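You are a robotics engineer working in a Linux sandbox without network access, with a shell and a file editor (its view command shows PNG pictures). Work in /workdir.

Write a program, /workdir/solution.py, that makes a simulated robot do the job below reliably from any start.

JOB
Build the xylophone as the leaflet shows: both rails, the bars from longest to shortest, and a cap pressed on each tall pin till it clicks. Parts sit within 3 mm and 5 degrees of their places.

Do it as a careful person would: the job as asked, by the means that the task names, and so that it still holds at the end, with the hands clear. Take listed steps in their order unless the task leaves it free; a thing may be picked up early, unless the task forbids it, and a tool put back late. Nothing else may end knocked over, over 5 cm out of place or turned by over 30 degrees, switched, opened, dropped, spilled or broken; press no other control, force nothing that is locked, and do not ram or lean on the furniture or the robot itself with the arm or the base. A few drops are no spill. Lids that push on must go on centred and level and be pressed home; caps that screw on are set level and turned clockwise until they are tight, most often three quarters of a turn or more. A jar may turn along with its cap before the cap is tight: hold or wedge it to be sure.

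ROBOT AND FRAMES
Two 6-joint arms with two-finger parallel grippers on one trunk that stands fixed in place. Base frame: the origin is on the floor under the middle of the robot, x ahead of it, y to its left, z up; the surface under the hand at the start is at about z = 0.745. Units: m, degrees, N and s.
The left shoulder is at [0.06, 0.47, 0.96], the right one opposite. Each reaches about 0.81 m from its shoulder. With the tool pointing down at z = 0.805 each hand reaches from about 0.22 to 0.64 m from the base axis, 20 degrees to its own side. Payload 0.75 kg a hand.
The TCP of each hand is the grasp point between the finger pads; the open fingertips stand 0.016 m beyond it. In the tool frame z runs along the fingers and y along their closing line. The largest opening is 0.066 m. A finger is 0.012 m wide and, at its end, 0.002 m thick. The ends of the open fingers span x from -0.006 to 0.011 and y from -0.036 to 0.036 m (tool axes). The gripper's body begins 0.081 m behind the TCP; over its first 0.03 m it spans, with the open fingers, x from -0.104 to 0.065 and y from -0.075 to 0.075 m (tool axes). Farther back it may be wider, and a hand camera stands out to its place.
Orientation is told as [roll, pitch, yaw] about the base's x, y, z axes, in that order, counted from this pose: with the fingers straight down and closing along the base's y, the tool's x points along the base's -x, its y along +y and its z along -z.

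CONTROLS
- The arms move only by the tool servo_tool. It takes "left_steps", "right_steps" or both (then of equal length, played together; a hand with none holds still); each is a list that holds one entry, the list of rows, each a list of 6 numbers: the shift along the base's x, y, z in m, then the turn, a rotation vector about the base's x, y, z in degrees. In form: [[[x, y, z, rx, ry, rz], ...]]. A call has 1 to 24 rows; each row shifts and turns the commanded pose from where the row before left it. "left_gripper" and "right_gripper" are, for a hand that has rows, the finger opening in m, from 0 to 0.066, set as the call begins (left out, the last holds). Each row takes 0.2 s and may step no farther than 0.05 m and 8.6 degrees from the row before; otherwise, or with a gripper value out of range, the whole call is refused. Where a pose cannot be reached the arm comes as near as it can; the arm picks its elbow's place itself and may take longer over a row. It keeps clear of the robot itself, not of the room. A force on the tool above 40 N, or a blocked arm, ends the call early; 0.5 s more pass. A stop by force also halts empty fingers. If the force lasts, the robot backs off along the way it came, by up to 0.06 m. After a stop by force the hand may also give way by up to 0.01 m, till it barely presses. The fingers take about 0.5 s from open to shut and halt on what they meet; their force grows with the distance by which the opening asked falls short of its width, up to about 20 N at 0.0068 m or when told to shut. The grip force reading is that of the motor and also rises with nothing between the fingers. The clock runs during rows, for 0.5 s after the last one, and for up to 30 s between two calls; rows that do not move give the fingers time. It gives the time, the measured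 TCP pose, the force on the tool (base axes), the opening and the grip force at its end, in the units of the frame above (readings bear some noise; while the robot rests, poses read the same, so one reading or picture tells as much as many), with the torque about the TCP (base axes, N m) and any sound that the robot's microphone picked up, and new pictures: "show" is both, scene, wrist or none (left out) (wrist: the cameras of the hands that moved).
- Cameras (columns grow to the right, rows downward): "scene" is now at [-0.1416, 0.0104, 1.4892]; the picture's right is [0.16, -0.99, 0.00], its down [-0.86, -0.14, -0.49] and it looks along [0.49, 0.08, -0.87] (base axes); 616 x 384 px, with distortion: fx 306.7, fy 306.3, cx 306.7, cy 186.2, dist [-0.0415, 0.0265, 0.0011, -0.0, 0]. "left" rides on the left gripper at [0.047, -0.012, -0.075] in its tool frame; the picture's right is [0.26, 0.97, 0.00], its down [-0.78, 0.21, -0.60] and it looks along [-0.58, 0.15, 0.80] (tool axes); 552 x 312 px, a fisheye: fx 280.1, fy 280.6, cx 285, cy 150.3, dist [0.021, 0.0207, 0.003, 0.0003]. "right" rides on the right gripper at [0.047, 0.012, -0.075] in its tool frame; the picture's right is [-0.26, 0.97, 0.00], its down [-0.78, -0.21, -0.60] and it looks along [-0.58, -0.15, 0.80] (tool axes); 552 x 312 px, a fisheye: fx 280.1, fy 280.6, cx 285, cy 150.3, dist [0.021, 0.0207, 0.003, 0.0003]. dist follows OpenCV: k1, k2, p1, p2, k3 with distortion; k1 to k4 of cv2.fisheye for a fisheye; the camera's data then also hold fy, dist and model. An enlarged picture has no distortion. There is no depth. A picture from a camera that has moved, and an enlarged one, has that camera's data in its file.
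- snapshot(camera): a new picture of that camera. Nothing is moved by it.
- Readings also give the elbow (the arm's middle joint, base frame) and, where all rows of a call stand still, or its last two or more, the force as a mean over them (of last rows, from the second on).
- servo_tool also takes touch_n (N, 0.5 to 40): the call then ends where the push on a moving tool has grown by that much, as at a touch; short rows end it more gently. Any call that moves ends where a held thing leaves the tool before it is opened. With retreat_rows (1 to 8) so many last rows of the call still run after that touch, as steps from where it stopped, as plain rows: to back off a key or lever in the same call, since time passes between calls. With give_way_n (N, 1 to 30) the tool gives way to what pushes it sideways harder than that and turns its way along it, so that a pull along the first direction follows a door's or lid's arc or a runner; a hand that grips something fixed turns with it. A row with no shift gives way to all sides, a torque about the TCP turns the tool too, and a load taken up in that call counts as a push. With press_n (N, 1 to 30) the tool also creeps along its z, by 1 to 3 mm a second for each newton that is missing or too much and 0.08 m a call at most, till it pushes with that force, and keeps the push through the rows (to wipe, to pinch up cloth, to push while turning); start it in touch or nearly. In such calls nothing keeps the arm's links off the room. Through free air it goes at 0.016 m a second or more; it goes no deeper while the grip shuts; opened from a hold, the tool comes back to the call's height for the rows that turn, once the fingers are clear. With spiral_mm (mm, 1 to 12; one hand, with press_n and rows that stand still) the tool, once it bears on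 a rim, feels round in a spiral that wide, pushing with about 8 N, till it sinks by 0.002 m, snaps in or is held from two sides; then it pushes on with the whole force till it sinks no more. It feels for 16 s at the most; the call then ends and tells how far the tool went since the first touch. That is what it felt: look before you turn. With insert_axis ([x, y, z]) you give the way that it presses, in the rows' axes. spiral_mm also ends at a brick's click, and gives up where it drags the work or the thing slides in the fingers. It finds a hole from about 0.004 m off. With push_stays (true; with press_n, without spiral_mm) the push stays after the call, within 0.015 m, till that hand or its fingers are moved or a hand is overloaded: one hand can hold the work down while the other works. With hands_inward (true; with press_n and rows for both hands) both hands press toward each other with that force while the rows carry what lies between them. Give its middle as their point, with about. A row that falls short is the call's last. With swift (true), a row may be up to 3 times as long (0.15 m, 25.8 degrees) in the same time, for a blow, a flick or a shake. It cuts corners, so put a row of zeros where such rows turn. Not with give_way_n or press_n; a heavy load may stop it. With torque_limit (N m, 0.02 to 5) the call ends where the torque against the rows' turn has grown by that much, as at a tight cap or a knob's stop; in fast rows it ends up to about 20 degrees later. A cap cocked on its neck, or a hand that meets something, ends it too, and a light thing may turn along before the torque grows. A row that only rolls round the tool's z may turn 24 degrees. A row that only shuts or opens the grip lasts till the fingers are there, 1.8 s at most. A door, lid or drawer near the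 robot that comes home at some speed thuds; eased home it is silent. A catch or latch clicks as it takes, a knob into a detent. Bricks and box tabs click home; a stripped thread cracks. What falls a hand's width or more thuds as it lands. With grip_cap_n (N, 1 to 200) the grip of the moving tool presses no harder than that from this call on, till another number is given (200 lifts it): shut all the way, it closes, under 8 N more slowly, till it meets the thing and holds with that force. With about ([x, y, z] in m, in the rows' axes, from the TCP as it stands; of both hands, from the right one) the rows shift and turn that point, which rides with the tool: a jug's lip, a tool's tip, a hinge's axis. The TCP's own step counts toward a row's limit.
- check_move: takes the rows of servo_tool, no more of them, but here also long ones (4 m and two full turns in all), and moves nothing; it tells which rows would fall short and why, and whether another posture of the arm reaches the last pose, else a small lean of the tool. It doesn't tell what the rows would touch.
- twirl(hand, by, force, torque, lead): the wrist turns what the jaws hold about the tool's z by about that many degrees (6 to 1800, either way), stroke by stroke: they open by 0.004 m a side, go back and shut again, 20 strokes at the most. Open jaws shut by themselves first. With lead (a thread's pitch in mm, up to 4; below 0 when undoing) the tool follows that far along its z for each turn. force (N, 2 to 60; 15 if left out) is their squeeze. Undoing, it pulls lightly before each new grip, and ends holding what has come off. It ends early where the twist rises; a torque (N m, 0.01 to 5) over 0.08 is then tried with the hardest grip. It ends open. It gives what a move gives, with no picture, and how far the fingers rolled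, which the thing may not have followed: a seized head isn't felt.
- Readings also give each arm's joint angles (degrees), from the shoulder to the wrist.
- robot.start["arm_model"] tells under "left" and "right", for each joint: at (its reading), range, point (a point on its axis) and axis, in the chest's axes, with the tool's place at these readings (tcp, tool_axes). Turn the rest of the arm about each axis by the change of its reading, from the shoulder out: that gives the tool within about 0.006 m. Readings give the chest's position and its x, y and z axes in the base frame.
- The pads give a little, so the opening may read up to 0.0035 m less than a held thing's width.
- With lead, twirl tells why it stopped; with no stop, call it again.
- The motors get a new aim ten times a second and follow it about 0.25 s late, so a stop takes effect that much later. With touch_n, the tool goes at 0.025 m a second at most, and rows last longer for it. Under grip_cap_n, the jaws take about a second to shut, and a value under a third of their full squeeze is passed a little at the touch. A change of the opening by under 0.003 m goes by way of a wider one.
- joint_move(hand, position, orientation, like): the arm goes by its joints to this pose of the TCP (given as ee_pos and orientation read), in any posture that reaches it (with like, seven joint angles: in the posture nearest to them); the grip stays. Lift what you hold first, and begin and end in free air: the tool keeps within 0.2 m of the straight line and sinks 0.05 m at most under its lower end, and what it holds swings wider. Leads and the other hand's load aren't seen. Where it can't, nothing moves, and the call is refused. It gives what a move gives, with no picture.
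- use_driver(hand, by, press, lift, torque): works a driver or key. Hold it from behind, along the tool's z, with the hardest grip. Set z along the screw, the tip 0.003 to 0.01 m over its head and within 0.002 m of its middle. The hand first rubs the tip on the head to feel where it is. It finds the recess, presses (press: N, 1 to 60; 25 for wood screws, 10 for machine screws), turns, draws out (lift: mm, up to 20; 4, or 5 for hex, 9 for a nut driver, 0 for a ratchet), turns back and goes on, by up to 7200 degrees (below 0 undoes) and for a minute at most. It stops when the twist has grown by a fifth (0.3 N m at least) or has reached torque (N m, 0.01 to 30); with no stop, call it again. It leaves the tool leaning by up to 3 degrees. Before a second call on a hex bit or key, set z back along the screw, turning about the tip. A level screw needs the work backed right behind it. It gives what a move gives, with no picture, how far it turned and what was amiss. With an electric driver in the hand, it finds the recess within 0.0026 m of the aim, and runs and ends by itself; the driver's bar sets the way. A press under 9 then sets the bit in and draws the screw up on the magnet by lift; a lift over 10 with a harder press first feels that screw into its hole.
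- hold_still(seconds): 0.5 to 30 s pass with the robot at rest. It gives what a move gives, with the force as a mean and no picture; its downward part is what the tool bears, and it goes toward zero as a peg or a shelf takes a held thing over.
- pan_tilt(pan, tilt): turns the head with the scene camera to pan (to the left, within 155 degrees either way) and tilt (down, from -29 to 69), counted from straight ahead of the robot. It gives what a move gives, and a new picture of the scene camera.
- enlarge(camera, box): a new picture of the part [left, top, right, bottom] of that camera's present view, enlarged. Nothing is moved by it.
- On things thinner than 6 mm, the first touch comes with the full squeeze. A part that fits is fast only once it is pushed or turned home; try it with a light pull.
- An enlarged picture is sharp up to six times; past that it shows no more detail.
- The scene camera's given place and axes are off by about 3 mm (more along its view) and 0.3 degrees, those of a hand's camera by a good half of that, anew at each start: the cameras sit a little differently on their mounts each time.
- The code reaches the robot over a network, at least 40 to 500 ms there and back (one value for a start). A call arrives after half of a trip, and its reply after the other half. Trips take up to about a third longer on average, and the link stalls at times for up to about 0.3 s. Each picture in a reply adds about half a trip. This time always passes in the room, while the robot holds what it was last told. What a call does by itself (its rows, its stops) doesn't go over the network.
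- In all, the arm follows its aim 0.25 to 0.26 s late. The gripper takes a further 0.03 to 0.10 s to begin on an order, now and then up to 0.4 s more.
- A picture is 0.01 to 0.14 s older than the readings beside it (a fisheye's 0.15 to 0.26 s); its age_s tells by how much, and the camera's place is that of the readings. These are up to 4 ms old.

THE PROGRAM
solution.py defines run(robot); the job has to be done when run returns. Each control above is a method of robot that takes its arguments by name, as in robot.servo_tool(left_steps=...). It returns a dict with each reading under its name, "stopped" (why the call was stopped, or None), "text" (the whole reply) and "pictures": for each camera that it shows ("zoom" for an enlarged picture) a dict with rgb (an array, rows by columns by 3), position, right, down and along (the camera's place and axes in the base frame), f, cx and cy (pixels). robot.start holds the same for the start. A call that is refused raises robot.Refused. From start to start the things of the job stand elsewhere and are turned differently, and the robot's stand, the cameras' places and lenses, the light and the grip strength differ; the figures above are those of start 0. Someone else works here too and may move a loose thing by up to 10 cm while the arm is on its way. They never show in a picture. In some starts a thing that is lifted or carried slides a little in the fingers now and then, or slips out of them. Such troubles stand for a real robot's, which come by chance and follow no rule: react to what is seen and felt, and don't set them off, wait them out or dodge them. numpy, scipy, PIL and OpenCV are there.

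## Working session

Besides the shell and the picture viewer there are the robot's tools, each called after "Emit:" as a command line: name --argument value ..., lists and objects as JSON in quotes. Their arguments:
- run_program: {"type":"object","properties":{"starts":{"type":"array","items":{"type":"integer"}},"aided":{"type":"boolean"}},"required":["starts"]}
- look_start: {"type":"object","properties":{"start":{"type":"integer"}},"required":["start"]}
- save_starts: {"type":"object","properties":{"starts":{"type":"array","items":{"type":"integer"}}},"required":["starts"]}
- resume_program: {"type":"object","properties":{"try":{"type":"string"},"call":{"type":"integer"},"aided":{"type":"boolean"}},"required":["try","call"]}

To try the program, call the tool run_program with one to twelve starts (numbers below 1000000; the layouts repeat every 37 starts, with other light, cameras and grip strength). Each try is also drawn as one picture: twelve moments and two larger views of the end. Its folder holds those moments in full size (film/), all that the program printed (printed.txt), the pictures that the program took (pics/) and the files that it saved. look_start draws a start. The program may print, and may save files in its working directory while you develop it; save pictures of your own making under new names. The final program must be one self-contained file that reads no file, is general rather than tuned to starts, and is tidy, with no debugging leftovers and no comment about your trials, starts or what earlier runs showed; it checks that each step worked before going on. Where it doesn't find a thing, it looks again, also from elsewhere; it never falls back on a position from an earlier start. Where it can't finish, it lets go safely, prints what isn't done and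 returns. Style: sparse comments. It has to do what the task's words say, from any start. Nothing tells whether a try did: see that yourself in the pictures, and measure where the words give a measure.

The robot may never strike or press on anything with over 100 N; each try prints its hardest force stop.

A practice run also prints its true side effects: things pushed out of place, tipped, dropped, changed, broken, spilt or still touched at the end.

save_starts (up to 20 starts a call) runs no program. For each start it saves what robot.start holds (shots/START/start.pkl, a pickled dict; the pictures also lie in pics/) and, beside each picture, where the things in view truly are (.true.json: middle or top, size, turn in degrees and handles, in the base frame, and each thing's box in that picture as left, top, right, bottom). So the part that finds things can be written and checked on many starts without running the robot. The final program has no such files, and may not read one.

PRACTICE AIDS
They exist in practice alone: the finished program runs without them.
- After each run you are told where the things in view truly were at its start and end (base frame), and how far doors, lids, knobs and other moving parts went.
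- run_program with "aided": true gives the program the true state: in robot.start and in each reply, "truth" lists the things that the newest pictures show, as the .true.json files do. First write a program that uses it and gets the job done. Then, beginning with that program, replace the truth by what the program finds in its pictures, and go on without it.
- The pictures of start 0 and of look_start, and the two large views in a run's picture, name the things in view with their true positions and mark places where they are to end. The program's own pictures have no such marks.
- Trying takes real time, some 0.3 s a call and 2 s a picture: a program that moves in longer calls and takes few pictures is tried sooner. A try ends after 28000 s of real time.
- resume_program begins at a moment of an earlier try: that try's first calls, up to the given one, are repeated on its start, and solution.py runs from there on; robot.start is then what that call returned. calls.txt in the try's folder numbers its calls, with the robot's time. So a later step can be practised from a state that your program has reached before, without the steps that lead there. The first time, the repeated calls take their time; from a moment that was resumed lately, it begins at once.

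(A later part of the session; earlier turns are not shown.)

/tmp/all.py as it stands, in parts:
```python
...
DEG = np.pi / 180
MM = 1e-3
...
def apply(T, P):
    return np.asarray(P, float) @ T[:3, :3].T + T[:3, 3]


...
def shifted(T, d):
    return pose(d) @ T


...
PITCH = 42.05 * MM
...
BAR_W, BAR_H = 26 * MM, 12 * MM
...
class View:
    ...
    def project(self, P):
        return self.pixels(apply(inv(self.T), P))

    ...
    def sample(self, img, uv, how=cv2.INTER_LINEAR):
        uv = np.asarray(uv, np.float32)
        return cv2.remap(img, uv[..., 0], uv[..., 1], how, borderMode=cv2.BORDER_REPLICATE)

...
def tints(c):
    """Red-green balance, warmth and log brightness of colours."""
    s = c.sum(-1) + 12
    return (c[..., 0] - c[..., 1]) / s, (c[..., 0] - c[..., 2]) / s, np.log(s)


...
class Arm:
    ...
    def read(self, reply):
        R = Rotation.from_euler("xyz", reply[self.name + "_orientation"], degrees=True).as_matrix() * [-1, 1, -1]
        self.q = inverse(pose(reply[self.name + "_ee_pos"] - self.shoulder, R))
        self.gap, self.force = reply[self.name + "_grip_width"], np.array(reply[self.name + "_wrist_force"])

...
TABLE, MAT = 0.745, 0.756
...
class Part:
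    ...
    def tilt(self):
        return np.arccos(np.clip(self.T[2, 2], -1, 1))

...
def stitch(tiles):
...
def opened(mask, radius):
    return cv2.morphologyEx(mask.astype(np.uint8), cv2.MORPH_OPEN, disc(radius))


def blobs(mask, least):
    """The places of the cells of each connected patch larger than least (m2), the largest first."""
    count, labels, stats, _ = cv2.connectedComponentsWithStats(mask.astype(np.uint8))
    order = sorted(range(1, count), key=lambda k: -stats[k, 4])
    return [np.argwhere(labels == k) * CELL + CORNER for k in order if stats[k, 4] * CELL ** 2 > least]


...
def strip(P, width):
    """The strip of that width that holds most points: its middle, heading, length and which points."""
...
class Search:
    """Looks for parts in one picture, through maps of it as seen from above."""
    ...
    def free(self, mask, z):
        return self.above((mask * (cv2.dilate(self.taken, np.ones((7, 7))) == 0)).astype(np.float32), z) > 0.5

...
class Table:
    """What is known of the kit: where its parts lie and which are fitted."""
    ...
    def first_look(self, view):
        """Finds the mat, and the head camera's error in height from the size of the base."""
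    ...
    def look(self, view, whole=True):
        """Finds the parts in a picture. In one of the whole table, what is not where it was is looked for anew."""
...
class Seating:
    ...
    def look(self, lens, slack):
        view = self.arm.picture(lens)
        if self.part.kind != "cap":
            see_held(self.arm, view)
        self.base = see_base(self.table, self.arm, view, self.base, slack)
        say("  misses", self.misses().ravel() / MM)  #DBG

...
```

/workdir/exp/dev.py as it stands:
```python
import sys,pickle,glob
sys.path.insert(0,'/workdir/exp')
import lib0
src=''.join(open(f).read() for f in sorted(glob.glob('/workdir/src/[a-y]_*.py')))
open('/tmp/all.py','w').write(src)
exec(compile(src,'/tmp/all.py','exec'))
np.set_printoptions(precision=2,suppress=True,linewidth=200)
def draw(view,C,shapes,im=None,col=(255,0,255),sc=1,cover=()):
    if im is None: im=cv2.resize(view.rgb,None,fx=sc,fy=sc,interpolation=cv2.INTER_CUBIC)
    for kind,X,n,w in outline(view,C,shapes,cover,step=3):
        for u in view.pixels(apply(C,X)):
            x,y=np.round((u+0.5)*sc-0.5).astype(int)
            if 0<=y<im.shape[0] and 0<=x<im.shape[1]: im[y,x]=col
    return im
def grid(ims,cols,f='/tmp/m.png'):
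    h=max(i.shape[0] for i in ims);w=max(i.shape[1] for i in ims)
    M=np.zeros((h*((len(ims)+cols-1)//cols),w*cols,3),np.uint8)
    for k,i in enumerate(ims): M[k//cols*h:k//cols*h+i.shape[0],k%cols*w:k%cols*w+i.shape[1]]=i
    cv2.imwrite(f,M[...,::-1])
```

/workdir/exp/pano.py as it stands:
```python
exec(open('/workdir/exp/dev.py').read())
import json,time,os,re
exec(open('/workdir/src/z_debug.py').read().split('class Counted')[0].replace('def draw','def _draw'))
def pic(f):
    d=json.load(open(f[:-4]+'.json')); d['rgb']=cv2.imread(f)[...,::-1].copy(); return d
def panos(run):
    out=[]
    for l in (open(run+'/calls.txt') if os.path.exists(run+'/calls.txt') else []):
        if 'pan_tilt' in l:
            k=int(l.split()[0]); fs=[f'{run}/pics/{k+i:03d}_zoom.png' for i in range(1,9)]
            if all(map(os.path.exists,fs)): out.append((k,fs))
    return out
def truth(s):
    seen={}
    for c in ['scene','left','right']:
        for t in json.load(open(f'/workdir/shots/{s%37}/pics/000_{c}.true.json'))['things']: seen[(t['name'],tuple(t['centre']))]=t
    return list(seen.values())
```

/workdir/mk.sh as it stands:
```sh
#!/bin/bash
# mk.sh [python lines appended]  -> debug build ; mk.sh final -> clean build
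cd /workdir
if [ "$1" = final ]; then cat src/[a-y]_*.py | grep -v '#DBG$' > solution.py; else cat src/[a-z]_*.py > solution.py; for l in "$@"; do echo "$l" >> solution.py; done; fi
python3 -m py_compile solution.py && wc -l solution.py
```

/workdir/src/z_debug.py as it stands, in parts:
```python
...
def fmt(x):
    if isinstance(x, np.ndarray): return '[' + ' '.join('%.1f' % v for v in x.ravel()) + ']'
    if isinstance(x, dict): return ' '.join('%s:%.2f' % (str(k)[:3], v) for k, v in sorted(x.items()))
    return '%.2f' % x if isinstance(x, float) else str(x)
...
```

```bash
cd /workdir; python3 - <<'E'
s=open('exp/pano.py').read()
a=s.index('def panos'); b=s.index('def truth')
s=s[:a]+'''def panos(run):
    out=[]
    for f in sorted(glob.glob(run+'/pics/*_scene.png')):
        k=int(os.path.basename(f).split('_')[0]); fs=[f'{run}/pics/{k+i:03d}_zoom.png' for i in range(1,9)]
        if k and all(map(os.path.exists,fs)): out.append((k,fs))
    return out
'''+s[b:]
open('exp/pano.py','w').write(s)
exec(s)
for r in sorted(glob.glob('runs/*')):
    p=panos(r)
    if p: print(r[5:],[k for k,_ in p],end='; ')
E
```

```text
017_start0 [7]; 017_start5 [5]; 022_start1 [7]; 022_start15 [5]; 022_start16 [7]; 022_start17 [5]; 022_start39 [7]; 022_start44 [7]; 022_start47 [5]; 023_start0 [7, 211, 401, 432, 462, 490]; 023_start2 [7, 135, 158, 180, 328, 514]; 023_start5 [5, 258, 267, 276, 285, 294]; 023_start9 [7, 60, 486, 495, 504, 513]; 024_start0 [7]; 024_start2 [7]; 024_start9 [7]; 025_start0 [7]; 025_start2 [7]; 
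```

```bash
cd /workdir; ./mk.sh "def run(robot): job = Job(robot); job.park(); panorama(robot, 50)"
```

```text
1896 solution.py
```

Emit:
run_program --starts '[3,4,6,8,11,12,13,14,18,19]'

```text
start 3: the program ran to its end; ended at 18 s after 13 calls; force stops 0; side effects: none; picture: runs/026_start3/film.png
truly, at the start (base frame, m): xylophone base middle [0.592, 0.022, 0.772], turned -91.0 degrees; walnut pin rail middle [0.422, 0.025, 0.776], turned -91.0 degrees; maple pin rail middle [0.475, 0.024, 0.771], turned -91.0 degrees; longest padauk bar middle [0.378, 0.38, 0.762], turned -109.0 degrees; second padauk bar middle [0.543, 0.32, 0.762], turned -91.0 degrees; third padauk bar middle [0.598, 0.363, 0.762], turned 88.0 degrees; fourth padauk bar middle [0.485, 0.313, 0.762], turned -91.0 degrees; fifth padauk bar middle [0.376, -0.354, 0.762], turned 104.0 degrees; sixth padauk bar middle [0.585, -0.388, 0.759], turned -11.0 degrees; seventh padauk bar middle [0.717, -0.258, 0.759], turned 17.0 degrees; shortest padauk bar middle [0.523, -0.271, 0.762], turned 118.0 degrees; pin cap middle [0.339, -0.045, 0.752], turned 1.0 degrees; pin cap middle [0.506, 0.414, 0.763], turned 164.0 degrees; pin cap middle [0.699, 0.284, 0.763], turned 27.0 degrees; pin cap middle [0.376, 0.112, 0.763], turned 21.0 degrees; pin cap middle [0.445, -0.256, 0.763], turned 97.0 degrees
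truly, at the end (base frame, m): xylophone base middle [0.592, 0.022, 0.772], turned -91.0 degrees; walnut pin rail middle [0.422, 0.025, 0.776], turned -91.0 degrees; maple pin rail middle [0.475, 0.024, 0.771], turned -91.0 degrees; longest padauk bar middle [0.378, 0.38, 0.762], turned -109.0 degrees; second padauk bar middle [0.543, 0.32, 0.762], turned -91.0 degrees; third padauk bar middle [0.598, 0.363, 0.762], turned 88.0 degrees; fourth padauk bar middle [0.485, 0.313, 0.762], turned -91.0 degrees; fifth padauk bar middle [0.376, -0.354, 0.762], turned 104.0 degrees; sixth padauk bar middle [0.585, -0.388, 0.759], turned -11.0 degrees; seventh padauk bar middle [0.717, -0.258, 0.759], turned 17.0 degrees; shortest padauk bar middle [0.523, -0.271, 0.762], turned 118.0 degrees; pin cap middle [0.339, -0.045, 0.752], turned 1.0 degrees; pin cap middle [0.506, 0.414, 0.763], turned 164.0 degrees; pin cap middle [0.699, 0.284, 0.763], turned 27.0 degrees; pin cap middle [0.376, 0.112, 0.763], turned 21.0 degrees; pin cap middle [0.445, -0.256, 0.763], turned 97.0 degrees

start 4: the program ran to its end; ended at 16 s after 13 calls; force stops 0; side effects: none; picture: runs/026_start4/film.png
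truly, at the start (base frame, m): xylophone base middle [0.535, -0.02, 0.772], turned -90.0 degrees; walnut pin rail middle [0.365, -0.02, 0.776], turned -90.0 degrees; maple pin rail middle [0.418, -0.02, 0.771], turned -90.0 degrees; longest padauk bar middle [0.62, 0.303, 0.762], turned 103.0 degrees; second padauk bar middle [0.481, 0.276, 0.762], turned -90.0 degrees; third padauk bar middle [0.538, 0.273, 0.762], turned -90.0 degrees; fourth padauk bar middle [0.424, 0.269, 0.762], turned -90.0 degrees; fifth padauk bar middle [0.69, -0.306, 0.757], turned -41.0 degrees; sixth padauk bar middle [0.491, -0.306, 0.762], turned -27.0 degrees; seventh padauk bar middle [0.595, -0.298, 0.762], turned -90.0 degrees; shortest padauk bar middle [0.348, -0.369, 0.762], turned -130.0 degrees; pin cap middle [0.311, -0.046, 0.763], turned -18.0 degrees; pin cap middle [0.515, 0.388, 0.752], turned -69.0 degrees; pin cap middle [0.323, 0.328, 0.763], turned -92.0 degrees; pin cap middle [0.445, 0.402, 0.752], turned 80.0 degrees; pin cap middle [0.292, 0.041, 0.752], turned -92.0 degrees
truly, at the end (base frame, m): xylophone base middle [0.535, -0.02, 0.772], turned -90.0 degrees; walnut pin rail middle [0.365, -0.02, 0.776], turned -90.0 degrees; maple pin rail middle [0.418, -0.02, 0.771], turned -90.0 degrees; longest padauk bar middle [0.62, 0.303, 0.762], turned 103.0 degrees; second padauk bar middle [0.481, 0.276, 0.762], turned -90.0 degrees; third padauk bar middle [0.538, 0.273, 0.762], turned -90.0 degrees; fourth padauk bar middle [0.424, 0.269, 0.762], turned -90.0 degrees; fifth padauk bar middle [0.69, -0.306, 0.757], turned -41.0 degrees; sixth padauk bar middle [0.491, -0.306, 0.762], turned -27.0 degrees; seventh padauk bar middle [0.595, -0.298, 0.762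], turned -90.0 degrees; shortest padauk bar middle [0.348, -0.369, 0.762], turned -130.0 degrees; pin cap middle [0.311, -0.046, 0.763], turned -18.0 degrees; pin cap middle [0.515, 0.388, 0.752], turned -69.0 degrees; pin cap middle [0.323, 0.328, 0.763], turned -92.0 degrees; pin cap middle [0.445, 0.402, 0.752], turned 80.0 degrees; pin cap middle [0.292, 0.041, 0.752], turned -92.0 degrees

start 6: the program ran to its end; ended at 14 s after 13 calls; force stops 0; side effects: none; picture: runs/026_start6/film.png
truly, at the start (base frame, m): xylophone base middle [0.534, 0.004, 0.772], turned -92.0 degrees; walnut pin rail middle [0.364, 0.01, 0.776], turned -92.0 degrees; maple pin rail middle [0.417, 0.008, 0.771], turned -92.0 degrees; longest padauk bar middle [0.604, 0.302, 0.762], turned -92.0 degrees; second padauk bar middle [0.49, 0.302, 0.762], turned -92.0 degrees; third padauk bar middle [0.549, 0.36, 0.762], turned -93.0 degrees; fourth padauk bar middle [0.433, 0.296, 0.762], turned -92.0 degrees; fifth padauk bar middle [0.536, -0.297, 0.762], turned 158.0 degrees; sixth padauk bar middle [0.296, -0.33, 0.762], turned -79.0 degrees; seventh padauk bar middle [0.65, -0.318, 0.756], turned -100.0 degrees; shortest padauk bar middle [0.465, -0.402, 0.758], turned -2.0 degrees; pin cap middle [0.289, 0.074, 0.752], turned 90.0 degrees; pin cap middle [0.405, 0.445, 0.752], turned -98.0 degrees; pin cap middle [0.332, 0.365, 0.763], turned 147.0 degrees; pin cap middle [0.315, 0.034, 0.763], turned -70.0 degrees; pin cap middle [0.282, -0.195, 0.752], turned -4.0 degrees
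truly, at the end (base frame, m): xylophone base middle [0.534, 0.004, 0.772], turned -92.0 degrees; walnut pin rail middle [0.364, 0.01, 0.776], turned -92.0 degrees; maple pin rail middle [0.417, 0.008, 0.771], turned -92.0 degrees; longest padauk bar middle [0.604, 0.302, 0.762], turned -92.0 degrees; second padauk bar middle [0.49, 0.302, 0.762], turned -92.0 degrees; third padauk bar middle [0.549, 0.36, 0.762], turned -93.0 degrees; fourth padauk bar middle [0.433, 0.296, 0.762], turned -92.0 degrees; fifth padauk bar middle [0.536, -0.297, 0.762], turned 158.0 degrees; sixth padauk bar middle [0.296, -0.33, 0.762], turned -79.0 degrees; seventh padauk bar middle [0.65, -0.318, 0.756], turned -100.0 degrees; shortest padauk bar middle [0.465, -0.402, 0.758], turned -2.0 degrees; pin cap middle [0.289, 0.074, 0.752], turned 90.0 degrees; pin cap middle [0.405, 0.445, 0.752], turned -98.0 degrees; pin cap middle [0.332, 0.365, 0.763], turned 147.0 degrees; pin cap middle [0.315, 0.034, 0.763], turned -70.0 degrees; pin cap middle [0.282, -0.195, 0.752], turned -4.0 degrees

start 8: the program ran to its end; ended at 15 s after 13 calls; force stops 0; side effects: none; picture: runs/026_start8/film.png
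truly, at the start (base frame, m): xylophone base middle [0.535, 0.03, 0.772], turned -90.0 degrees; walnut pin rail middle [0.349, 0.038, 0.776], turned 90.0 degrees; maple pin rail middle [0.418, 0.03, 0.771], turned -90.0 degrees; longest padauk bar middle [0.595, 0.33, 0.762], turned -90.0 degrees; second padauk bar middle [0.428, 0.448, 0.757], turned 8.0 degrees; third padauk bar middle [0.538, 0.323, 0.762], turned -90.0 degrees; fourth padauk bar middle [0.424, 0.319, 0.762], turned -90.0 degrees; fifth padauk bar middle [0.545, -0.353, 0.762], turned 3.0 degrees; sixth padauk bar middle [0.367, -0.213, 0.762], turned 76.0 degrees; seventh padauk bar middle [0.546, -0.224, 0.762], turned -162.0 degrees; shortest padauk bar middle [0.296, -0.247, 0.761], turned -98.0 degrees; pin cap middle [0.479, 0.246, 0.763], turned 97.0 degrees; pin cap middle [0.317, 0.018, 0.763], turned -72.0 degrees; pin cap middle [0.285, 0.23, 0.752], turned -118.0 degrees; pin cap middle [0.315, 0.29, 0.763], turned -106.0 degrees; pin cap middle [0.655, -0.237, 0.752], turned 165.0 degrees
truly, at the end (base frame, m): xylophone base middle [0.535, 0.03, 0.772], turned -90.0 degrees; walnut pin rail middle [0.349, 0.038, 0.776], turned 90.0 degrees; maple pin rail middle [0.418, 0.03, 0.771], turned -90.0 degrees; longest padauk bar middle [0.595, 0.33, 0.762], turned -90.0 degrees; second padauk bar middle [0.428, 0.448, 0.757], turned 8.0 degrees; third padauk bar middle [0.538, 0.323, 0.762], turned -90.0 degrees; fourth padauk bar middle [0.424, 0.319, 0.762], turned -90.0 degrees; fifth padauk bar middle [0.545, -0.353, 0.762], turned 3.0 degrees; sixth padauk bar middle [0.367, -0.213, 0.762], turned 76.0 degrees; seventh padauk bar middle [0.546, -0.224, 0.762], turned -162.0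 degrees; shortest padauk bar middle [0.296, -0.247, 0.761], turned -98.0 degrees; pin cap middle [0.479, 0.246, 0.763], turned 97.0 degrees; pin cap middle [0.317, 0.018, 0.763], turned -72.0 degrees; pin cap middle [0.285, 0.23, 0.752], turned -118.0 degrees; pin cap middle [0.315, 0.29, 0.763], turned -106.0 degrees; pin cap middle [0.336, -0.38, 0.752], turned -11.0 degrees

start 11: the program ran to its end; ended at 19 s after 13 calls; force stops 0; side effects: none; picture: runs/026_start11/film.png
truly, at the start (base frame, m): xylophone base middle [0.555, -0.026, 0.772], turned -96.0 degrees; walnut pin rail middle [0.365, -0.02, 0.776], turned -90.0 degrees; maple pin rail middle [0.418, -0.02, 0.771], turned -90.0 degrees; longest padauk bar middle [0.292, 0.228, 0.758], turned 90.0 degrees; second padauk bar middle [0.481, 0.276, 0.762], turned -90.0 degrees; third padauk bar middle [0.551, 0.308, 0.762], turned 87.0 degrees; fourth padauk bar middle [0.357, 0.261, 0.762], turned 89.0 degrees; fifth padauk bar middle [0.538, -0.305, 0.762], turned -90.0 degrees; sixth padauk bar middle [0.457, -0.445, 0.751], turned -3.0 degrees; seventh padauk bar middle [0.584, -0.335, 0.762], turned -84.0 degrees; shortest padauk bar middle [0.426, -0.264, 0.762], turned 92.0 degrees; pin cap middle [0.306, -0.013, 0.763], turned -41.0 degrees; pin cap middle [0.479, 0.429, 0.752], turned -148.0 degrees; pin cap middle [0.382, 0.377, 0.763], turned -14.0 degrees; pin cap middle [0.611, 0.292, 0.763], turned -105.0 degrees; pin cap middle [0.336, -0.314, 0.763], turned -83.0 degrees
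truly, at the end (base frame, m): xylophone base middle [0.555, -0.026, 0.772], turned -96.0 degrees; walnut pin rail middle [0.365, -0.02, 0.776], turned -90.0 degrees; maple pin rail middle [0.418, -0.02, 0.771], turned -90.0 degrees; longest padauk bar middle [0.292, 0.228, 0.758], turned 90.0 degrees; second padauk bar middle [0.481, 0.276, 0.762], turned -90.0 degrees; third padauk bar middle [0.551, 0.308, 0.762], turned 87.0 degrees; fourth padauk bar middle [0.357, 0.261, 0.762], turned 89.0 degrees; fifth padauk bar middle [0.538, -0.305, 0.762], turned -90.0 degrees; sixth padauk bar middle [0.457, -0.445, 0.751], turned -3.0 degrees; seventh padauk bar middle [0.584, -0.335, 0.762], turned -84.0 degrees; shortest padauk bar middle [0.426, -0.264, 0.762], turned 92.0 degrees; pin cap middle [0.306, -0.013, 0.763], turned -41.0 degrees; pin cap middle [0.382, 0.377, 0.763], turned -14.0 degrees; pin cap middle [0.611, 0.292, 0.763], turned -105.0 degrees; pin cap middle [0.336, -0.314, 0.763], turned -83.0 degrees; pin cap middle [0.334, -0.267, 0.763], turned 1.0 degrees

start 12: the program ran to its end; ended at 16 s after 13 calls; force stops 0; side effects: none; picture: runs/026_start12/film.png
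truly, at the start (base frame, m): xylophone base middle [0.522, 0.011, 0.772], turned -91.0 degrees; walnut pin rail middle [0.352, 0.014, 0.776], turned -91.0 degrees; maple pin rail middle [0.405, 0.013, 0.771], turned -91.0 degrees; longest padauk bar middle [0.587, 0.31, 0.762], turned -91.0 degrees; second padauk bar middle [0.473, 0.308, 0.762], turned -91.0 degrees; third padauk bar middle [0.53, 0.304, 0.762], turned -91.0 degrees; fourth padauk bar middle [0.416, 0.302, 0.762], turned -91.0 degrees; fifth padauk bar middle [0.52, -0.274, 0.762], turned -91.0 degrees; sixth padauk bar middle [0.406, -0.268, 0.762], turned -91.0 degrees; seventh padauk bar middle [0.626, -0.27, 0.761], turned 134.0 degrees; shortest padauk bar middle [0.462, -0.339, 0.762], turned 88.0 degrees; pin cap middle [0.296, 0.178, 0.763], turned -135.0 degrees; pin cap middle [0.562, 0.421, 0.752], turned -57.0 degrees; pin cap middle [0.313, 0.05, 0.763], turned -54.0 degrees; pin cap middle [0.33, 0.347, 0.763], turned -44.0 degrees; pin cap middle [0.46, -0.206, 0.763], turned -93.0 degrees
truly, at the end (base frame, m): xylophone base middle [0.522, 0.011, 0.772], turned -91.0 degrees; walnut pin rail middle [0.352, 0.014, 0.776], turned -91.0 degrees; maple pin rail middle [0.405, 0.013, 0.771], turned -91.0 degrees; longest padauk bar middle [0.587, 0.31, 0.762], turned -91.0 degrees; second padauk bar middle [0.473, 0.308, 0.762], turned -91.0 degrees; third padauk bar middle [0.53, 0.304, 0.762], turned -91.0 degrees; fourth padauk bar middle [0.416, 0.302, 0.762], turned -91.0 degrees; fifth padauk bar middle [0.52, -0.274, 0.762], turned -91.0 degrees; sixth padauk bar middle [0.406, -0.268, 0.762], turned -91.0 degrees; seventh padauk bar middle [0.626, -0.27, 0.761], turned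 134.0 degrees; shortest padauk bar middle [0.462, -0.339, 0.762], turned 88.0 degrees; pin cap middle [0.296, 0.178, 0.763], turned -135.0 degrees; pin cap middle [0.562, 0.421, 0.752], turned -57.0 degrees; pin cap middle [0.313, 0.05, 0.763], turned -54.0 degrees; pin cap middle [0.33, 0.347, 0.763], turned -44.0 degrees; pin cap middle [0.46, -0.206, 0.763], turned -93.0 degrees

start 13: the program ran to its end; ended at 13 s after 12 calls; force stops 0; side effects: none; picture: runs/026_start13/film.png
truly, at the start (base frame, m): xylophone base middle [0.485, 0.08, 0.772], turned -90.0 degrees; walnut pin rail middle [0.315, 0.08, 0.776], turned -90.0 degrees; maple pin rail middle [0.368, 0.08, 0.771], turned -90.0 degrees; longest padauk bar middle [0.545, 0.38, 0.762], turned -90.0 degrees; second padauk bar middle [0.431, 0.376, 0.762], turned -90.0 degrees; third padauk bar middle [0.587, 0.303, 0.762], turned 89.0 degrees; fourth padauk bar middle [0.297, 0.437, 0.762], turned -89.0 degrees; fifth padauk bar middle [0.665, -0.249, 0.751], turned -112.0 degrees; sixth padauk bar middle [0.374, -0.202, 0.762], turned -90.0 degrees; seventh padauk bar middle [0.48, -0.202, 0.762], turned 24.0 degrees; shortest padauk bar middle [0.462, -0.306, 0.762], turned -175.0 degrees; pin cap middle [0.282, 0.139, 0.763], turned -127.0 degrees; pin cap middle [0.39, 0.489, 0.752], turned 83.0 degrees; pin cap middle [0.323, 0.312, 0.763], turned -41.0 degrees; pin cap middle [0.611, 0.423, 0.752], turned -100.0 degrees; pin cap middle [0.296, -0.298, 0.763], turned -78.0 degrees
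truly, at the end (base frame, m): xylophone base middle [0.485, 0.08, 0.772], turned -90.0 degrees; walnut pin rail middle [0.315, 0.08, 0.776], turned -90.0 degrees; maple pin rail middle [0.368, 0.08, 0.771], turned -90.0 degrees; longest padauk bar middle [0.545, 0.38, 0.762], turned -90.0 degrees; second padauk bar middle [0.431, 0.376, 0.762], turned -90.0 degrees; third padauk bar middle [0.587, 0.303, 0.762], turned 89.0 degrees; fourth padauk bar middle [0.297, 0.437, 0.762], turned -89.0 degrees; fifth padauk bar middle [0.665, -0.249, 0.751], turned -112.0 degrees; sixth padauk bar middle [0.374, -0.202, 0.762], turned -90.0 degrees; seventh padauk bar middle [0.48, -0.202, 0.762], turned 24.0 degrees; shortest padauk bar middle [0.462, -0.306, 0.762], turned -175.0 degrees; pin cap middle [0.282, 0.139, 0.763], turned -127.0 degrees; pin cap middle [0.39, 0.489, 0.752], turned 83.0 degrees; pin cap middle [0.323, 0.312, 0.763], turned -41.0 degrees; pin cap middle [0.611, 0.423, 0.752], turned -100.0 degrees; pin cap middle [0.296, -0.298, 0.763], turned -78.0 degrees

start 14: the program ran to its end; ended at 14 s after 13 calls; force stops 0; side effects: none; picture: runs/026_start14/film.png
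truly, at the start (base frame, m): xylophone base middle [0.535, -0.02, 0.772], turned -90.0 degrees; walnut pin rail middle [0.365, -0.02, 0.776], turned -90.0 degrees; maple pin rail middle [0.418, -0.02, 0.771], turned -90.0 degrees; longest padauk bar middle [0.622, 0.311, 0.762], turned 103.0 degrees; second padauk bar middle [0.481, 0.276, 0.762], turned -90.0 degrees; third padauk bar middle [0.538, 0.273, 0.762], turned -90.0 degrees; fourth padauk bar middle [0.43, 0.317, 0.762], turned 82.0 degrees; fifth padauk bar middle [0.385, -0.438, 0.758], turned 11.0 degrees; sixth padauk bar middle [0.305, -0.305, 0.762], turned 76.0 degrees; seventh padauk bar middle [0.627, -0.327, 0.762], turned 38.0 degrees; shortest padauk bar middle [0.468, -0.335, 0.762], turned -117.0 degrees; pin cap middle [0.301, 0.14, 0.763], turned 123.0 degrees; pin cap middle [0.637, 0.199, 0.763], turned -70.0 degrees; pin cap middle [0.309, 0.375, 0.763], turned -180.0 degrees; pin cap middle [0.327, 0.175, 0.763], turned -101.0 degrees; pin cap middle [0.628, -0.242, 0.763], turned -171.0 degrees
truly, at the end (base frame, m): xylophone base middle [0.535, -0.02, 0.772], turned -90.0 degrees; walnut pin rail middle [0.365, -0.02, 0.776], turned -90.0 degrees; maple pin rail middle [0.418, -0.02, 0.771], turned -90.0 degrees; longest padauk bar middle [0.622, 0.311, 0.762], turned 103.0 degrees; second padauk bar middle [0.481, 0.276, 0.762], turned -90.0 degrees; third padauk bar middle [0.538, 0.273, 0.762], turned -90.0 degrees; fourth padauk bar middle [0.43, 0.317, 0.762], turned 82.0 degrees; fifth padauk bar middle [0.385, -0.438, 0.758], turned 11.0 degrees; sixth padauk bar middle [0.305, -0.305, 0.762], turned 76.0 degrees; seventh padauk bar middle [0.627, -0.327, 0.762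], turned 38.0 degrees; shortest padauk bar middle [0.468, -0.335, 0.762], turned -117.0 degrees; pin cap middle [0.301, 0.14, 0.763], turned 123.0 degrees; pin cap middle [0.637, 0.199, 0.763], turned -70.0 degrees; pin cap middle [0.309, 0.375, 0.763], turned -180.0 degrees; pin cap middle [0.327, 0.175, 0.763], turned -101.0 degrees; pin cap middle [0.411, -0.21, 0.763], turned -105.0 degrees

start 18: the program ran to its end; ended at 17 s after 12 calls; force stops 0; side effects: none; picture: runs/026_start18/film.png
truly, at the start (base frame, m): xylophone base middle [0.531, -0.032, 0.772], turned -88.0 degrees; walnut pin rail middle [0.361, -0.038, 0.776], turned -88.0 degrees; maple pin rail middle [0.414, -0.036, 0.771], turned -88.0 degrees; longest padauk bar middle [0.581, 0.27, 0.762], turned -88.0 degrees; second padauk bar middle [0.467, 0.262, 0.762], turned -88.0 degrees; third padauk bar middle [0.524, 0.261, 0.762], turned -88.0 degrees; fourth padauk bar middle [0.41, 0.253, 0.762], turned -88.0 degrees; fifth padauk bar middle [0.544, -0.317, 0.762], turned -88.0 degrees; sixth padauk bar middle [0.404, -0.415, 0.762], turned -12.0 degrees; seventh padauk bar middle [0.614, -0.349, 0.762], turned 115.0 degrees; shortest padauk bar middle [0.447, -0.287, 0.762], turned -152.0 degrees; pin cap middle [0.321, 0.101, 0.763], turned -98.0 degrees; pin cap middle [0.312, -0.046, 0.763], turned -87.0 degrees; pin cap middle [0.278, 0.17, 0.752], turned -45.0 degrees; pin cap middle [0.417, 0.408, 0.752], turned -5.0 degrees; pin cap middle [0.603, -0.242, 0.763], turned 72.0 degrees
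truly, at the end (base frame, m): xylophone base middle [0.531, -0.032, 0.772], turned -88.0 degrees; walnut pin rail middle [0.361, -0.038, 0.776], turned -88.0 degrees; maple pin rail middle [0.414, -0.036, 0.771], turned -88.0 degrees; longest padauk bar middle [0.581, 0.27, 0.762], turned -88.0 degrees; second padauk bar middle [0.467, 0.262, 0.762], turned -88.0 degrees; third padauk bar middle [0.524, 0.261, 0.762], turned -88.0 degrees; fourth padauk bar middle [0.41, 0.253, 0.762], turned -88.0 degrees; fifth padauk bar middle [0.544, -0.317, 0.762], turned -88.0 degrees; sixth padauk bar middle [0.404, -0.415, 0.762], turned -12.0 degrees; seventh padauk bar middle [0.614, -0.349, 0.762], turned 115.0 degrees; shortest padauk bar middle [0.447, -0.287, 0.762], turned -152.0 degrees; pin cap middle [0.321, 0.101, 0.763], turned -98.0 degrees; pin cap middle [0.312, -0.046, 0.763], turned -87.0 degrees; pin cap middle [0.278, 0.17, 0.752], turned -45.0 degrees; pin cap middle [0.417, 0.408, 0.752], turned -5.0 degrees; pin cap middle [0.271, -0.339, 0.752], turned 84.0 degrees

start 19: the program ran to its end; ended at 14 s after 13 calls; force stops 0; side effects: none; picture: runs/026_start19/film.png
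truly, at the start (base frame, m): xylophone base middle [0.536, -0.011, 0.772], turned -91.0 degrees; walnut pin rail middle [0.366, -0.009, 0.776], turned -91.0 degrees; maple pin rail middle [0.419, -0.009, 0.771], turned -91.0 degrees; longest padauk bar middle [0.601, 0.288, 0.762], turned -91.0 degrees; second padauk bar middle [0.487, 0.286, 0.762], turned -91.0 degrees; third padauk bar middle [0.55, 0.358, 0.762], turned -90.0 degrees; fourth padauk bar middle [0.332, 0.41, 0.76], turned -91.0 degrees; fifth padauk bar middle [0.535, -0.296, 0.762], turned -91.0 degrees; sixth padauk bar middle [0.36, -0.332, 0.762], turned -51.0 degrees; seventh padauk bar middle [0.592, -0.29, 0.762], turned -91.0 degrees; shortest padauk bar middle [0.478, -0.284, 0.762], turned -91.0 degrees; pin cap middle [0.315, 0.214, 0.763], turned -97.0 degrees; pin cap middle [0.388, 0.281, 0.763], turned -157.0 degrees; pin cap middle [0.314, 0.104, 0.763], turned -113.0 degrees; pin cap middle [0.413, 0.19, 0.763], turned -137.0 degrees; pin cap middle [0.579, -0.386, 0.763], turned 50.0 degrees
truly, at the end (base frame, m): xylophone base middle [0.536, -0.011, 0.772], turned -91.0 degrees; walnut pin rail middle [0.366, -0.009, 0.776], turned -91.0 degrees; maple pin rail middle [0.419, -0.009, 0.771], turned -91.0 degrees; longest padauk bar middle [0.601, 0.288, 0.762], turned -91.0 degrees; second padauk bar middle [0.487, 0.286, 0.762], turned -91.0 degrees; third padauk bar middle [0.55, 0.358, 0.762], turned -90.0 degrees; fourth padauk bar middle [0.332, 0.41, 0.76], turned -91.0 degrees; fifth padauk bar middle [0.535, -0.296, 0.762], turned -91.0 degrees; sixth padauk bar middle [0.36, -0.332, 0.762], turned -51.0 degrees; seventh padauk bar middle [0.592, -0.29, 0.762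], turned -91.0 degrees; shortest padauk bar middle [0.478, -0.284, 0.762], turned -91.0 degrees; pin cap middle [0.315, 0.214, 0.763], turned -97.0 degrees; pin cap middle [0.388, 0.281, 0.763], turned -157.0 degrees; pin cap middle [0.314, 0.104, 0.763], turned -113.0 degrees; pin cap middle [0.413, 0.19, 0.763], turned -137.0 degrees; pin cap middle [0.579, -0.386, 0.763], turned 50.0 degrees
```

```bash
cd /workdir
cat > exp/sv2.py <<'E'
exec(open('/workdir/exp/pano.py').read())
names=['longest','second','third','fourth','fifth','sixth','seventh','shortest']
RUN={}
for r in sorted(glob.glob('/workdir/runs/02[2356]_*')):
    RUN.setdefault(int(r.split('start')[1]),r)
def view_of(s,k=0): return stitch([pic(f) for f in panos(RUN[s])[k][1]])
def test(s):
    v=view_of(s); t0=time.time(); tb=Table(); tb.first_look(v); t1=time.time(); v.T=shifted(v.told,tb.head_error); tb.look(v); t2=time.time()
    T=truth(s); o=[]; E=[]
    for p,n in zip([tb.base]+tb.rails+tb.bars,['base','maple','walnut']+names):
        if p.T is None: o.append(n+' MISSING'); continue
        t=[t for t in T if n in t['name']][0]; V=apply(p.T,p.points); c=(V.min(0)+V.max(0))/2
        e=(c-t['centre'])*1000; E.append((n,e,p.tilt()/DEG,t['tilt']))
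    m=np.median([e for _,e,_,_ in E],0)*[1,1,0]
    for n,e,a,b in E:
        if np.abs(e-m).max()>2.5 or abs(a-b)>4: o.append('%s %s t%.0f/%d'%(n,fmt(e-m),a,b))
    print(s,'caps',len(tb.caps),'t %.1f %.1f'%(t1-t0,t2-t1),' | '.join(o),flush=True)
    return v,tb
if __name__=='__main__':
    for s in list(map(int,sys.argv[1:])) or sorted(RUN): test(s)
E
(OMP_NUM_THREADS=1 python3 exp/sv2.py 0 1 2 3 4 5 6 8 9 11 39 > /tmp/a.txt &  OMP_NUM_THREADS=1 python3 exp/sv2.py 12 13 14 15 16 17 18 19 44 47 > /tmp/b.txt; wait); cat /tmp/a.txt /tmp/b.txt
```

```text
0 caps 8 t 1.2 17.7 
1 caps 8 t 0.9 10.7 
2 caps 8 t 0.8 21.7 fifth [3.7 -0.7 0.0] t0/0 | seventh [-17.0 12.6 23.0] t0/7 | shortest [2.7 -0.9 0.5] t12/12
3 caps 8 t 1.0 19.7 fifth [3.0 -2.1 -0.0] t0/0 | sixth [2.7 0.1 -0.3] t18/19 | seventh [-19.1 11.0 22.0] t0/7
4 caps 9 t 0.8 11.0 
5 caps 8 t 0.9 18.9 sixth MISSING
6 caps 8 t 0.9 19.5 base [4.7 0.3 0.6] t0/0 | shortest [2.1 -1.3 -2.8] t38/36
8 caps 8 t 1.1 16.1 second [2.8 1.3 -1.2] t16/15
9 caps 8 t 1.1 19.1 seventh [3.4 -0.7 -0.6] t9/10
11 caps 8 t 0.8 15.7 base [9.0 0.9 0.6] t0/0
39 caps 8 t 0.8 18.5 seventh [-27.0 8.1 23.0] t0/7
12 caps 8 t 1.2 11.7 
13 caps 8 t 1.1 16.4 longest [-2.5 0.8 -0.1] t0/0 | third [2.1 2.8 -4.2] t1/0 | fifth [-193.3 -57.0 11.0] t0/0 | sixth [2.7 -0.3 -0.0] t0/0 | seventh [2.6 -0.1 -0.0] t0/0 | shortest [208.1 64.2 -11.0] t0/0
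14 caps 9 t 0.7 17.8 
15 caps 8 t 1.1 11.7 
16 caps 8 t 1.1 18.9 
17 caps 9 t 0.8 14.8 
18 caps 8 t 1.1 10.6 base [-6.4 0.9 0.6] t0/0
19 caps 8 t 1.1 14.7 
44 caps 9 t 1.0 21.2 base [-4.4 -0.3 0.6] t0/0 | shortest [-0.8 0.8 3.0] t34/35
47 caps 8 t 0.9 17.8 
```

```bash
cd /workdir; cat > /tmp/t.py <<'E'
__name__='x'
exec(open('/workdir/exp/sv2.py').read())
v=view_of(5); tb=Table(); tb.first_look(v); v.T=shifted(v.told,tb.head_error)
S=Search(v); z=MAT+BAR_H/2
for P in blobs(opened(S.free(tints(v.img)[0]>0.2,z),4*MM),0.0003):
    m,yaw,l,h=strip(P,0.032); print(len(P)*4, m, yaw/DEG, l*1000, h.mean())
rg=tints(v.img)[0]
cv2.imwrite('/tmp/m.png',np.clip(rg[80:620,350:2050]*800,0,255).astype(np.uint8))
for p in ([0.427,-0.332,0.768],[0.538,-0.305,0.768],[0.36,-0.44,0.765]):
    u=v.project(np.array(p)).astype(int); print(v.img[u[1]-3:u[1]+3,u[0]-3:u[0]+3].mean((0,1)), rg[u[1],u[0]])
E
python3 /tmp/t.py
```

```text
6260 [0.63 0.37] 102.0 175.43320652072856 1.0
5544 [0.48 0.28] 90.0 167.99999999999994 1.0
4728 [0.33 0.25] 86.0 155.29901910987184 1.0
4004 [ 0.36 -0.44] 34.0 125.86409299624088 1.0
3828 [0.46 0.4 ] 11.0 147.84182025926611 1.0
3632 [ 0.54 -0.31] 90.0 142.0 1.0
3380 [ 0.65 -0.34] 131.0 126.64356228353691 1.0
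320 [ 0.39 -0.35] 0.0 34.00000000000003 1.0
[130.49  75.44  68.72] 0.19432668
[138.6   78.05  68.62] 0.19895941
[148.86  75.53  59.85] 0.24909319
```

```bash
cd /workdir; cat > /tmp/t.py <<'E'
__name__='x'
exec(open('/workdir/exp/sv2.py').read())
out={}
for s in sorted(RUN):
    v=view_of(s); tb=Table(); tb.first_look(v); v.T=shifted(v.told,tb.head_error); T=truth(s)
    def col(P): return np.median(v.sample(v.img,v.project(np.array(P))[None])[0],0)
    def along(t,us,z):
        a=t['yaw']*DEG; return [[t['centre'][0]+u*np.cos(a),t['centre'][1]+u*np.sin(a),z] for u in us]
    red=np.array([col(along(t,np.linspace(-.02,.02,9),t['centre'][2]+.006)) for t in T if 'padauk' in t['name']])
    g=lambda n:[t for t in T if n in t['name']][0]
    wal=col(along(g('walnut'),np.arange(-2,3)*PITCH,MAT+.018)); map_=col(along(g('maple'),np.arange(-2,3)*PITCH,MAT+.018)); base=col(along(g('base'),np.linspace(-.1,.1,21),MAT+.018))
    x,y=np.meshgrid(np.linspace(-.15,.15,20),np.linspace(-.38,.38,40)); C=v.sample(v.img,v.project(apply(tb.mat,np.c_[x.ravel(),y.ravel(),0*x.ravel()]))[None])[0]
    rg=tints(C)[0]; felt=np.median(C[rg<=np.percentile(rg,50)],0)
    k=felt.mean()*np.array([.9,1.06,1.04])/felt
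    f=lambda c:'%.2f/%.2f'%tints(c)[:2]
    print(s,felt.round(),'felt',f(felt),'red %.2f-%.2f'%(tints(red)[0].min(),tints(red)[0].max()),'wal',f(wal),'map',f(map_),'base',f(base),'|| red %.2f-%.2f'%(tints(red*k)[0].min(),tints(red*k)[0].max()),'wal',f(wal*k),'map',f(map_*k),'base',f(base*k),flush=True)
E
python3 /tmp/t.py
```

```text
0 [92. 97. 89.] felt -0.02/0.01 red 0.26-0.34 wal 0.11/0.17 map 0.05/0.13 base 0.05/0.14 || red 0.22-0.30 wal 0.07/0.12 map 0.01/0.08 base 0.02/0.08
1 [106. 115. 102.] felt -0.03/0.01 red 0.26-0.32 wal 0.11/0.17 map 0.04/0.13 base 0.05/0.14 || red 0.22-0.28 wal 0.08/0.12 map 0.01/0.07 base 0.02/0.08
2 [ 93. 104. 102.] felt -0.04/-0.03 red 0.24-0.31 wal 0.09/0.12 map 0.04/0.10 base 0.04/0.10 || red 0.22-0.29 wal 0.07/0.11 map 0.02/0.08 base 0.02/0.08
3 [102. 111. 107.] felt -0.03/-0.02 red 0.25-0.31 wal 0.11/0.16 map 0.05/0.11 base 0.05/0.11 || red 0.23-0.28 wal 0.08/0.13 map 0.02/0.08 base 0.02/0.08
4 [128. 139. 136.] felt -0.03/-0.02 red 0.23-0.31 wal 0.10/0.13 map 0.04/0.10 base 0.04/0.10 || red 0.20-0.28 wal 0.07/0.10 map 0.01/0.08 base 0.01/0.07
5 [ 91. 110. 113.] felt -0.06/-0.07 red 0.20-0.27 wal 0.06/0.08 map 0.01/0.06 base 0.01/0.06 || red 0.21-0.29 wal 0.07/0.11 map 0.03/0.08 base 0.02/0.09
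6 [ 97. 103.  98.] felt -0.02/-0.00 red 0.26-0.33 wal 0.11/0.15 map 0.05/0.12 base 0.05/0.12 || red 0.22-0.29 wal 0.07/0.10 map 0.02/0.07 base 0.02/0.08
8 [115. 129. 126.] felt -0.04/-0.03 red 0.23-0.30 wal 0.08/0.12 map 0.04/0.10 base 0.04/0.10 || red 0.21-0.28 wal 0.06/0.10 map 0.02/0.08 base 0.02/0.08
9 [87. 94. 89.] felt -0.02/-0.01 red 0.26-0.32 wal 0.10/0.16 map 0.05/0.12 base 0.05/0.12 || red 0.22-0.29 wal 0.07/0.12 map 0.02/0.08 base 0.02/0.08
11 [ 93. 103. 102.] felt -0.03/-0.03 red 0.24-0.31 wal 0.09/0.12 map 0.03/0.09 base 0.04/0.10 || red 0.22-0.29 wal 0.07/0.11 map 0.01/0.07 base 0.02/0.09
12 [115. 129. 126.] felt -0.04/-0.03 red 0.23-0.30 wal 0.09/0.13 map 0.04/0.10 base 0.04/0.10 || red 0.21-0.28 wal 0.07/0.11 map 0.02/0.08 base 0.02/0.08
13 [105. 115. 110.] felt -0.03/-0.01 red 0.22-0.32 wal 0.10/0.14 map 0.04/0.11 base 0.05/0.11 || red 0.20-0.29 wal 0.07/0.11 map 0.02/0.08 base 0.02/0.08
14 [112. 123. 114.] felt -0.03/-0.01 red 0.24-0.31 wal 0.09/0.14 map 0.04/0.11 base 0.04/0.12 || red 0.21-0.28 wal 0.07/0.10 map 0.02/0.07 base 0.02/0.08
15 [120. 132. 124.] felt -0.03/-0.01 red 0.23-0.30 wal 0.08/0.13 map 0.03/0.10 base 0.04/0.11 || red 0.20-0.28 wal 0.06/0.09 map 0.01/0.07 base 0.01/0.07
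16 [112. 126. 117.] felt -0.04/-0.02 red 0.23-0.29 wal 0.09/0.14 map 0.03/0.10 base 0.03/0.11 || red 0.21-0.27 wal 0.07/0.11 map 0.02/0.07 base 0.02/0.08
17 [129. 133. 122.] felt -0.01/0.02 red 0.24-0.33 wal 0.09/0.14 map 0.05/0.13 base 0.06/0.14 || red 0.18-0.28 wal 0.04/0.07 map 0.01/0.06 base 0.02/0.07
18 [110. 118. 111.] felt -0.02/-0.00 red 0.24-0.32 wal 0.09/0.14 map 0.05/0.11 base 0.05/0.12 || red 0.20-0.29 wal 0.06/0.10 map 0.02/0.07 base 0.02/0.08
19 [113. 124. 113.] felt -0.03/0.00 red 0.25-0.31 wal 0.09/0.15 map 0.04/0.12 base 0.05/0.13 || red 0.22-0.28 wal 0.07/0.11 map 0.02/0.08 base 0.02/0.08
39 [88. 98. 96.] felt -0.03/-0.03 red 0.24-0.30 wal 0.08/0.12 map 0.03/0.10 base 0.04/0.10 || red 0.22-0.28 wal 0.06/0.10 map 0.01/0.08 base 0.02/0.08
44 [85. 99. 98.] felt -0.05/-0.04 red 0.15-0.30 wal -0.05/-0.04 map -0.05/-0.04 base 0.03/0.08 || red 0.15-0.29 wal -0.05/-0.04 map -0.05/-0.04 base 0.02/0.08
47 [130. 136. 126.] felt -0.01/0.01 red 0.26-0.32 wal 0.11/0.17 map 0.06/0.13 base 0.06/0.13 || red 0.21-0.27 wal 0.07/0.11 map 0.01/0.07 base 0.01/0.07
```

```bash
cd /workdir; cat exp/stiff3.py | head -50; ls runs/*/log.pkl | tr '\n' ' '; sed -n 1,60p exp/e9.py | cut -c1-200 | head -50
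```

```text
exec(open('/workdir/exp/dev.py').read())
from lib0 import fk,ik,rot_of,SH,rz,ry
from scipy.optimize import least_squares
def chain(q):
    A=rz(q[0])@ry(q[1]); B=A@ry(q[2]); Cc=B@rz(q[3]); R=Cc@ry(q[4])@rz(q[5])
    e=A@[.06,0,.3]; w=e+B[:,2]*.3
    return [(EZ,0*e),(A[:,1],0*e),(A[:,1],e),(B[:,2],w),(Cc[:,1],w),(R[:,2],w)],e,w,R,A,B
for s in(0,5):
  L=pickle.load(open(f'runs/012_start{s}/log.pkl','rb'))
  for h in('left','right'):
    rows=[];prev=None
    for t,r in L:
        if r.get('hand')!=h: continue
        q=ik(h,r[h+'_ee_pos'],rot_of(r[h+'_orientation'])); J,e,w,R,A,B=chain(q)
        feats=np.array([[a@np.cross(v,-EZ)*(l>=i) for i,(a,o) in enumerate(J)] for v,l in((e/.306,1),(B[:,2],2),(R[:,2],5),(R[:,0],5))])
        if prev is not None and t=='sag': rows.append((q,r['qcmd'],feats,np.sign(r['qcmd']-prev),np.abs(r['qcmd']-prev)>3*DEG))
        prev=r['qcmd']
    def res(x,show=False):
        D=[]
        for q,u,fe,sg,big in rows:
            p,R=fk(h,u); D.append(wrap(ik(h,p+x[:3],R@rot(x[3:]))-q))
        D=np.array(D); out=[]
        for j in range(6):
            big=np.array([r[4][j] for r in rows]); X=np.array([np.r_[r[3][j],r[2][:,j]] for r in rows])[big]
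            c=np.linalg.lstsq(X,D[big,j],rcond=1e-6)[0]; out.append((D[big,j]-X@c)/DEG)
            if show: print(j,c/DEG,'res %.3f'%out[-1].std())
        return np.concatenate(out)
    x=least_squares(res,np.zeros(6),x_scale=.01,loss='soft_l1',f_scale=.2).x; print(s,h,x[:3]*1000,x[3:]/DEG); res(x,True)
runs/005_start0/log.pkl runs/005_start1/log.pkl runs/005_start10/log.pkl runs/005_start11/log.pkl runs/005_start17/log.pkl runs/005_start6/log.pkl runs/005_start7/log.pkl runs/005_start9/log.pkl runs/006_start0/log.pkl runs/007_start0/log.pkl runs/008_start0/log.pkl runs/010_start0/log.pkl runs/011_start0/log.pkl runs/011_start37/log.pkl runs/011_start74/log.pkl runs/012_start0/log.pkl runs/012_start5/log.pkl def run(robot):
    a=Arm(robot,'left'); b=Arm(robot,'right'); G=Ground(bare_floor(),[])
    b.drive(route(b,pose([0.22,-0.52,1.1],DOWN),G))
    a.drive(route(a,pose([0.5,0.4,1.0],lean_rotation(-60*DEG,25*DEG)),G))
    q0=a.q.copy(); A=lead_pose(a.q,a.lead); print((q0/DEG).round())
    def ok(q):
        rows=[];L=A
        for t in np.linspace(0,1,13)[1:]:
            T=forward(q0+t*(q-q0)); rows.append([float(v) for v in np.r_[T[:3,3]-L[:3,3],rotvec(T[:3,:3]@L[:3,:3].T)/DEG]]); L=T
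        return 'every row' in robot.check_move(left_steps=[rows])['text']
    for j,vals,fix in((1,np.arange(66,74,1),{2:36,4:50}),(2,np.arange(26,10,-2),{1:55,4:60}),(5,np.arange(168,182,2),{}),(4,np.arange(20,-1,-4),{1:20,2:100}),(4,np.arange(118,132,2),{1:30,2:50})):
        o=[]
        for v in vals:
            q=q0.copy(); q[j]=v*DEG
            for k,w in fix.items(): q[k]=w*DEG
            o.append('%d%s'%(v,'+' if ok(q) else '-'))
        print(j,*o)
    for v in (66,68,69,70,71,72):
        q=np.array([10,v,30,0,20,20])*DEG; global HIGH; HIGH=HIGH+10*DEG
        if v==66: a.drive([a.q+(q-a.q)*t for t in np.linspace(0,1,30)]) if forward(q)[2,3]>-.16 else print('low',forward(q)[:3,3])
        print(v,a.drive([q]*2) if forward(q)[2,3]>-.17 else 'low',(a.q/DEG).round(1),a.tool()[:3,3].round(3))
```

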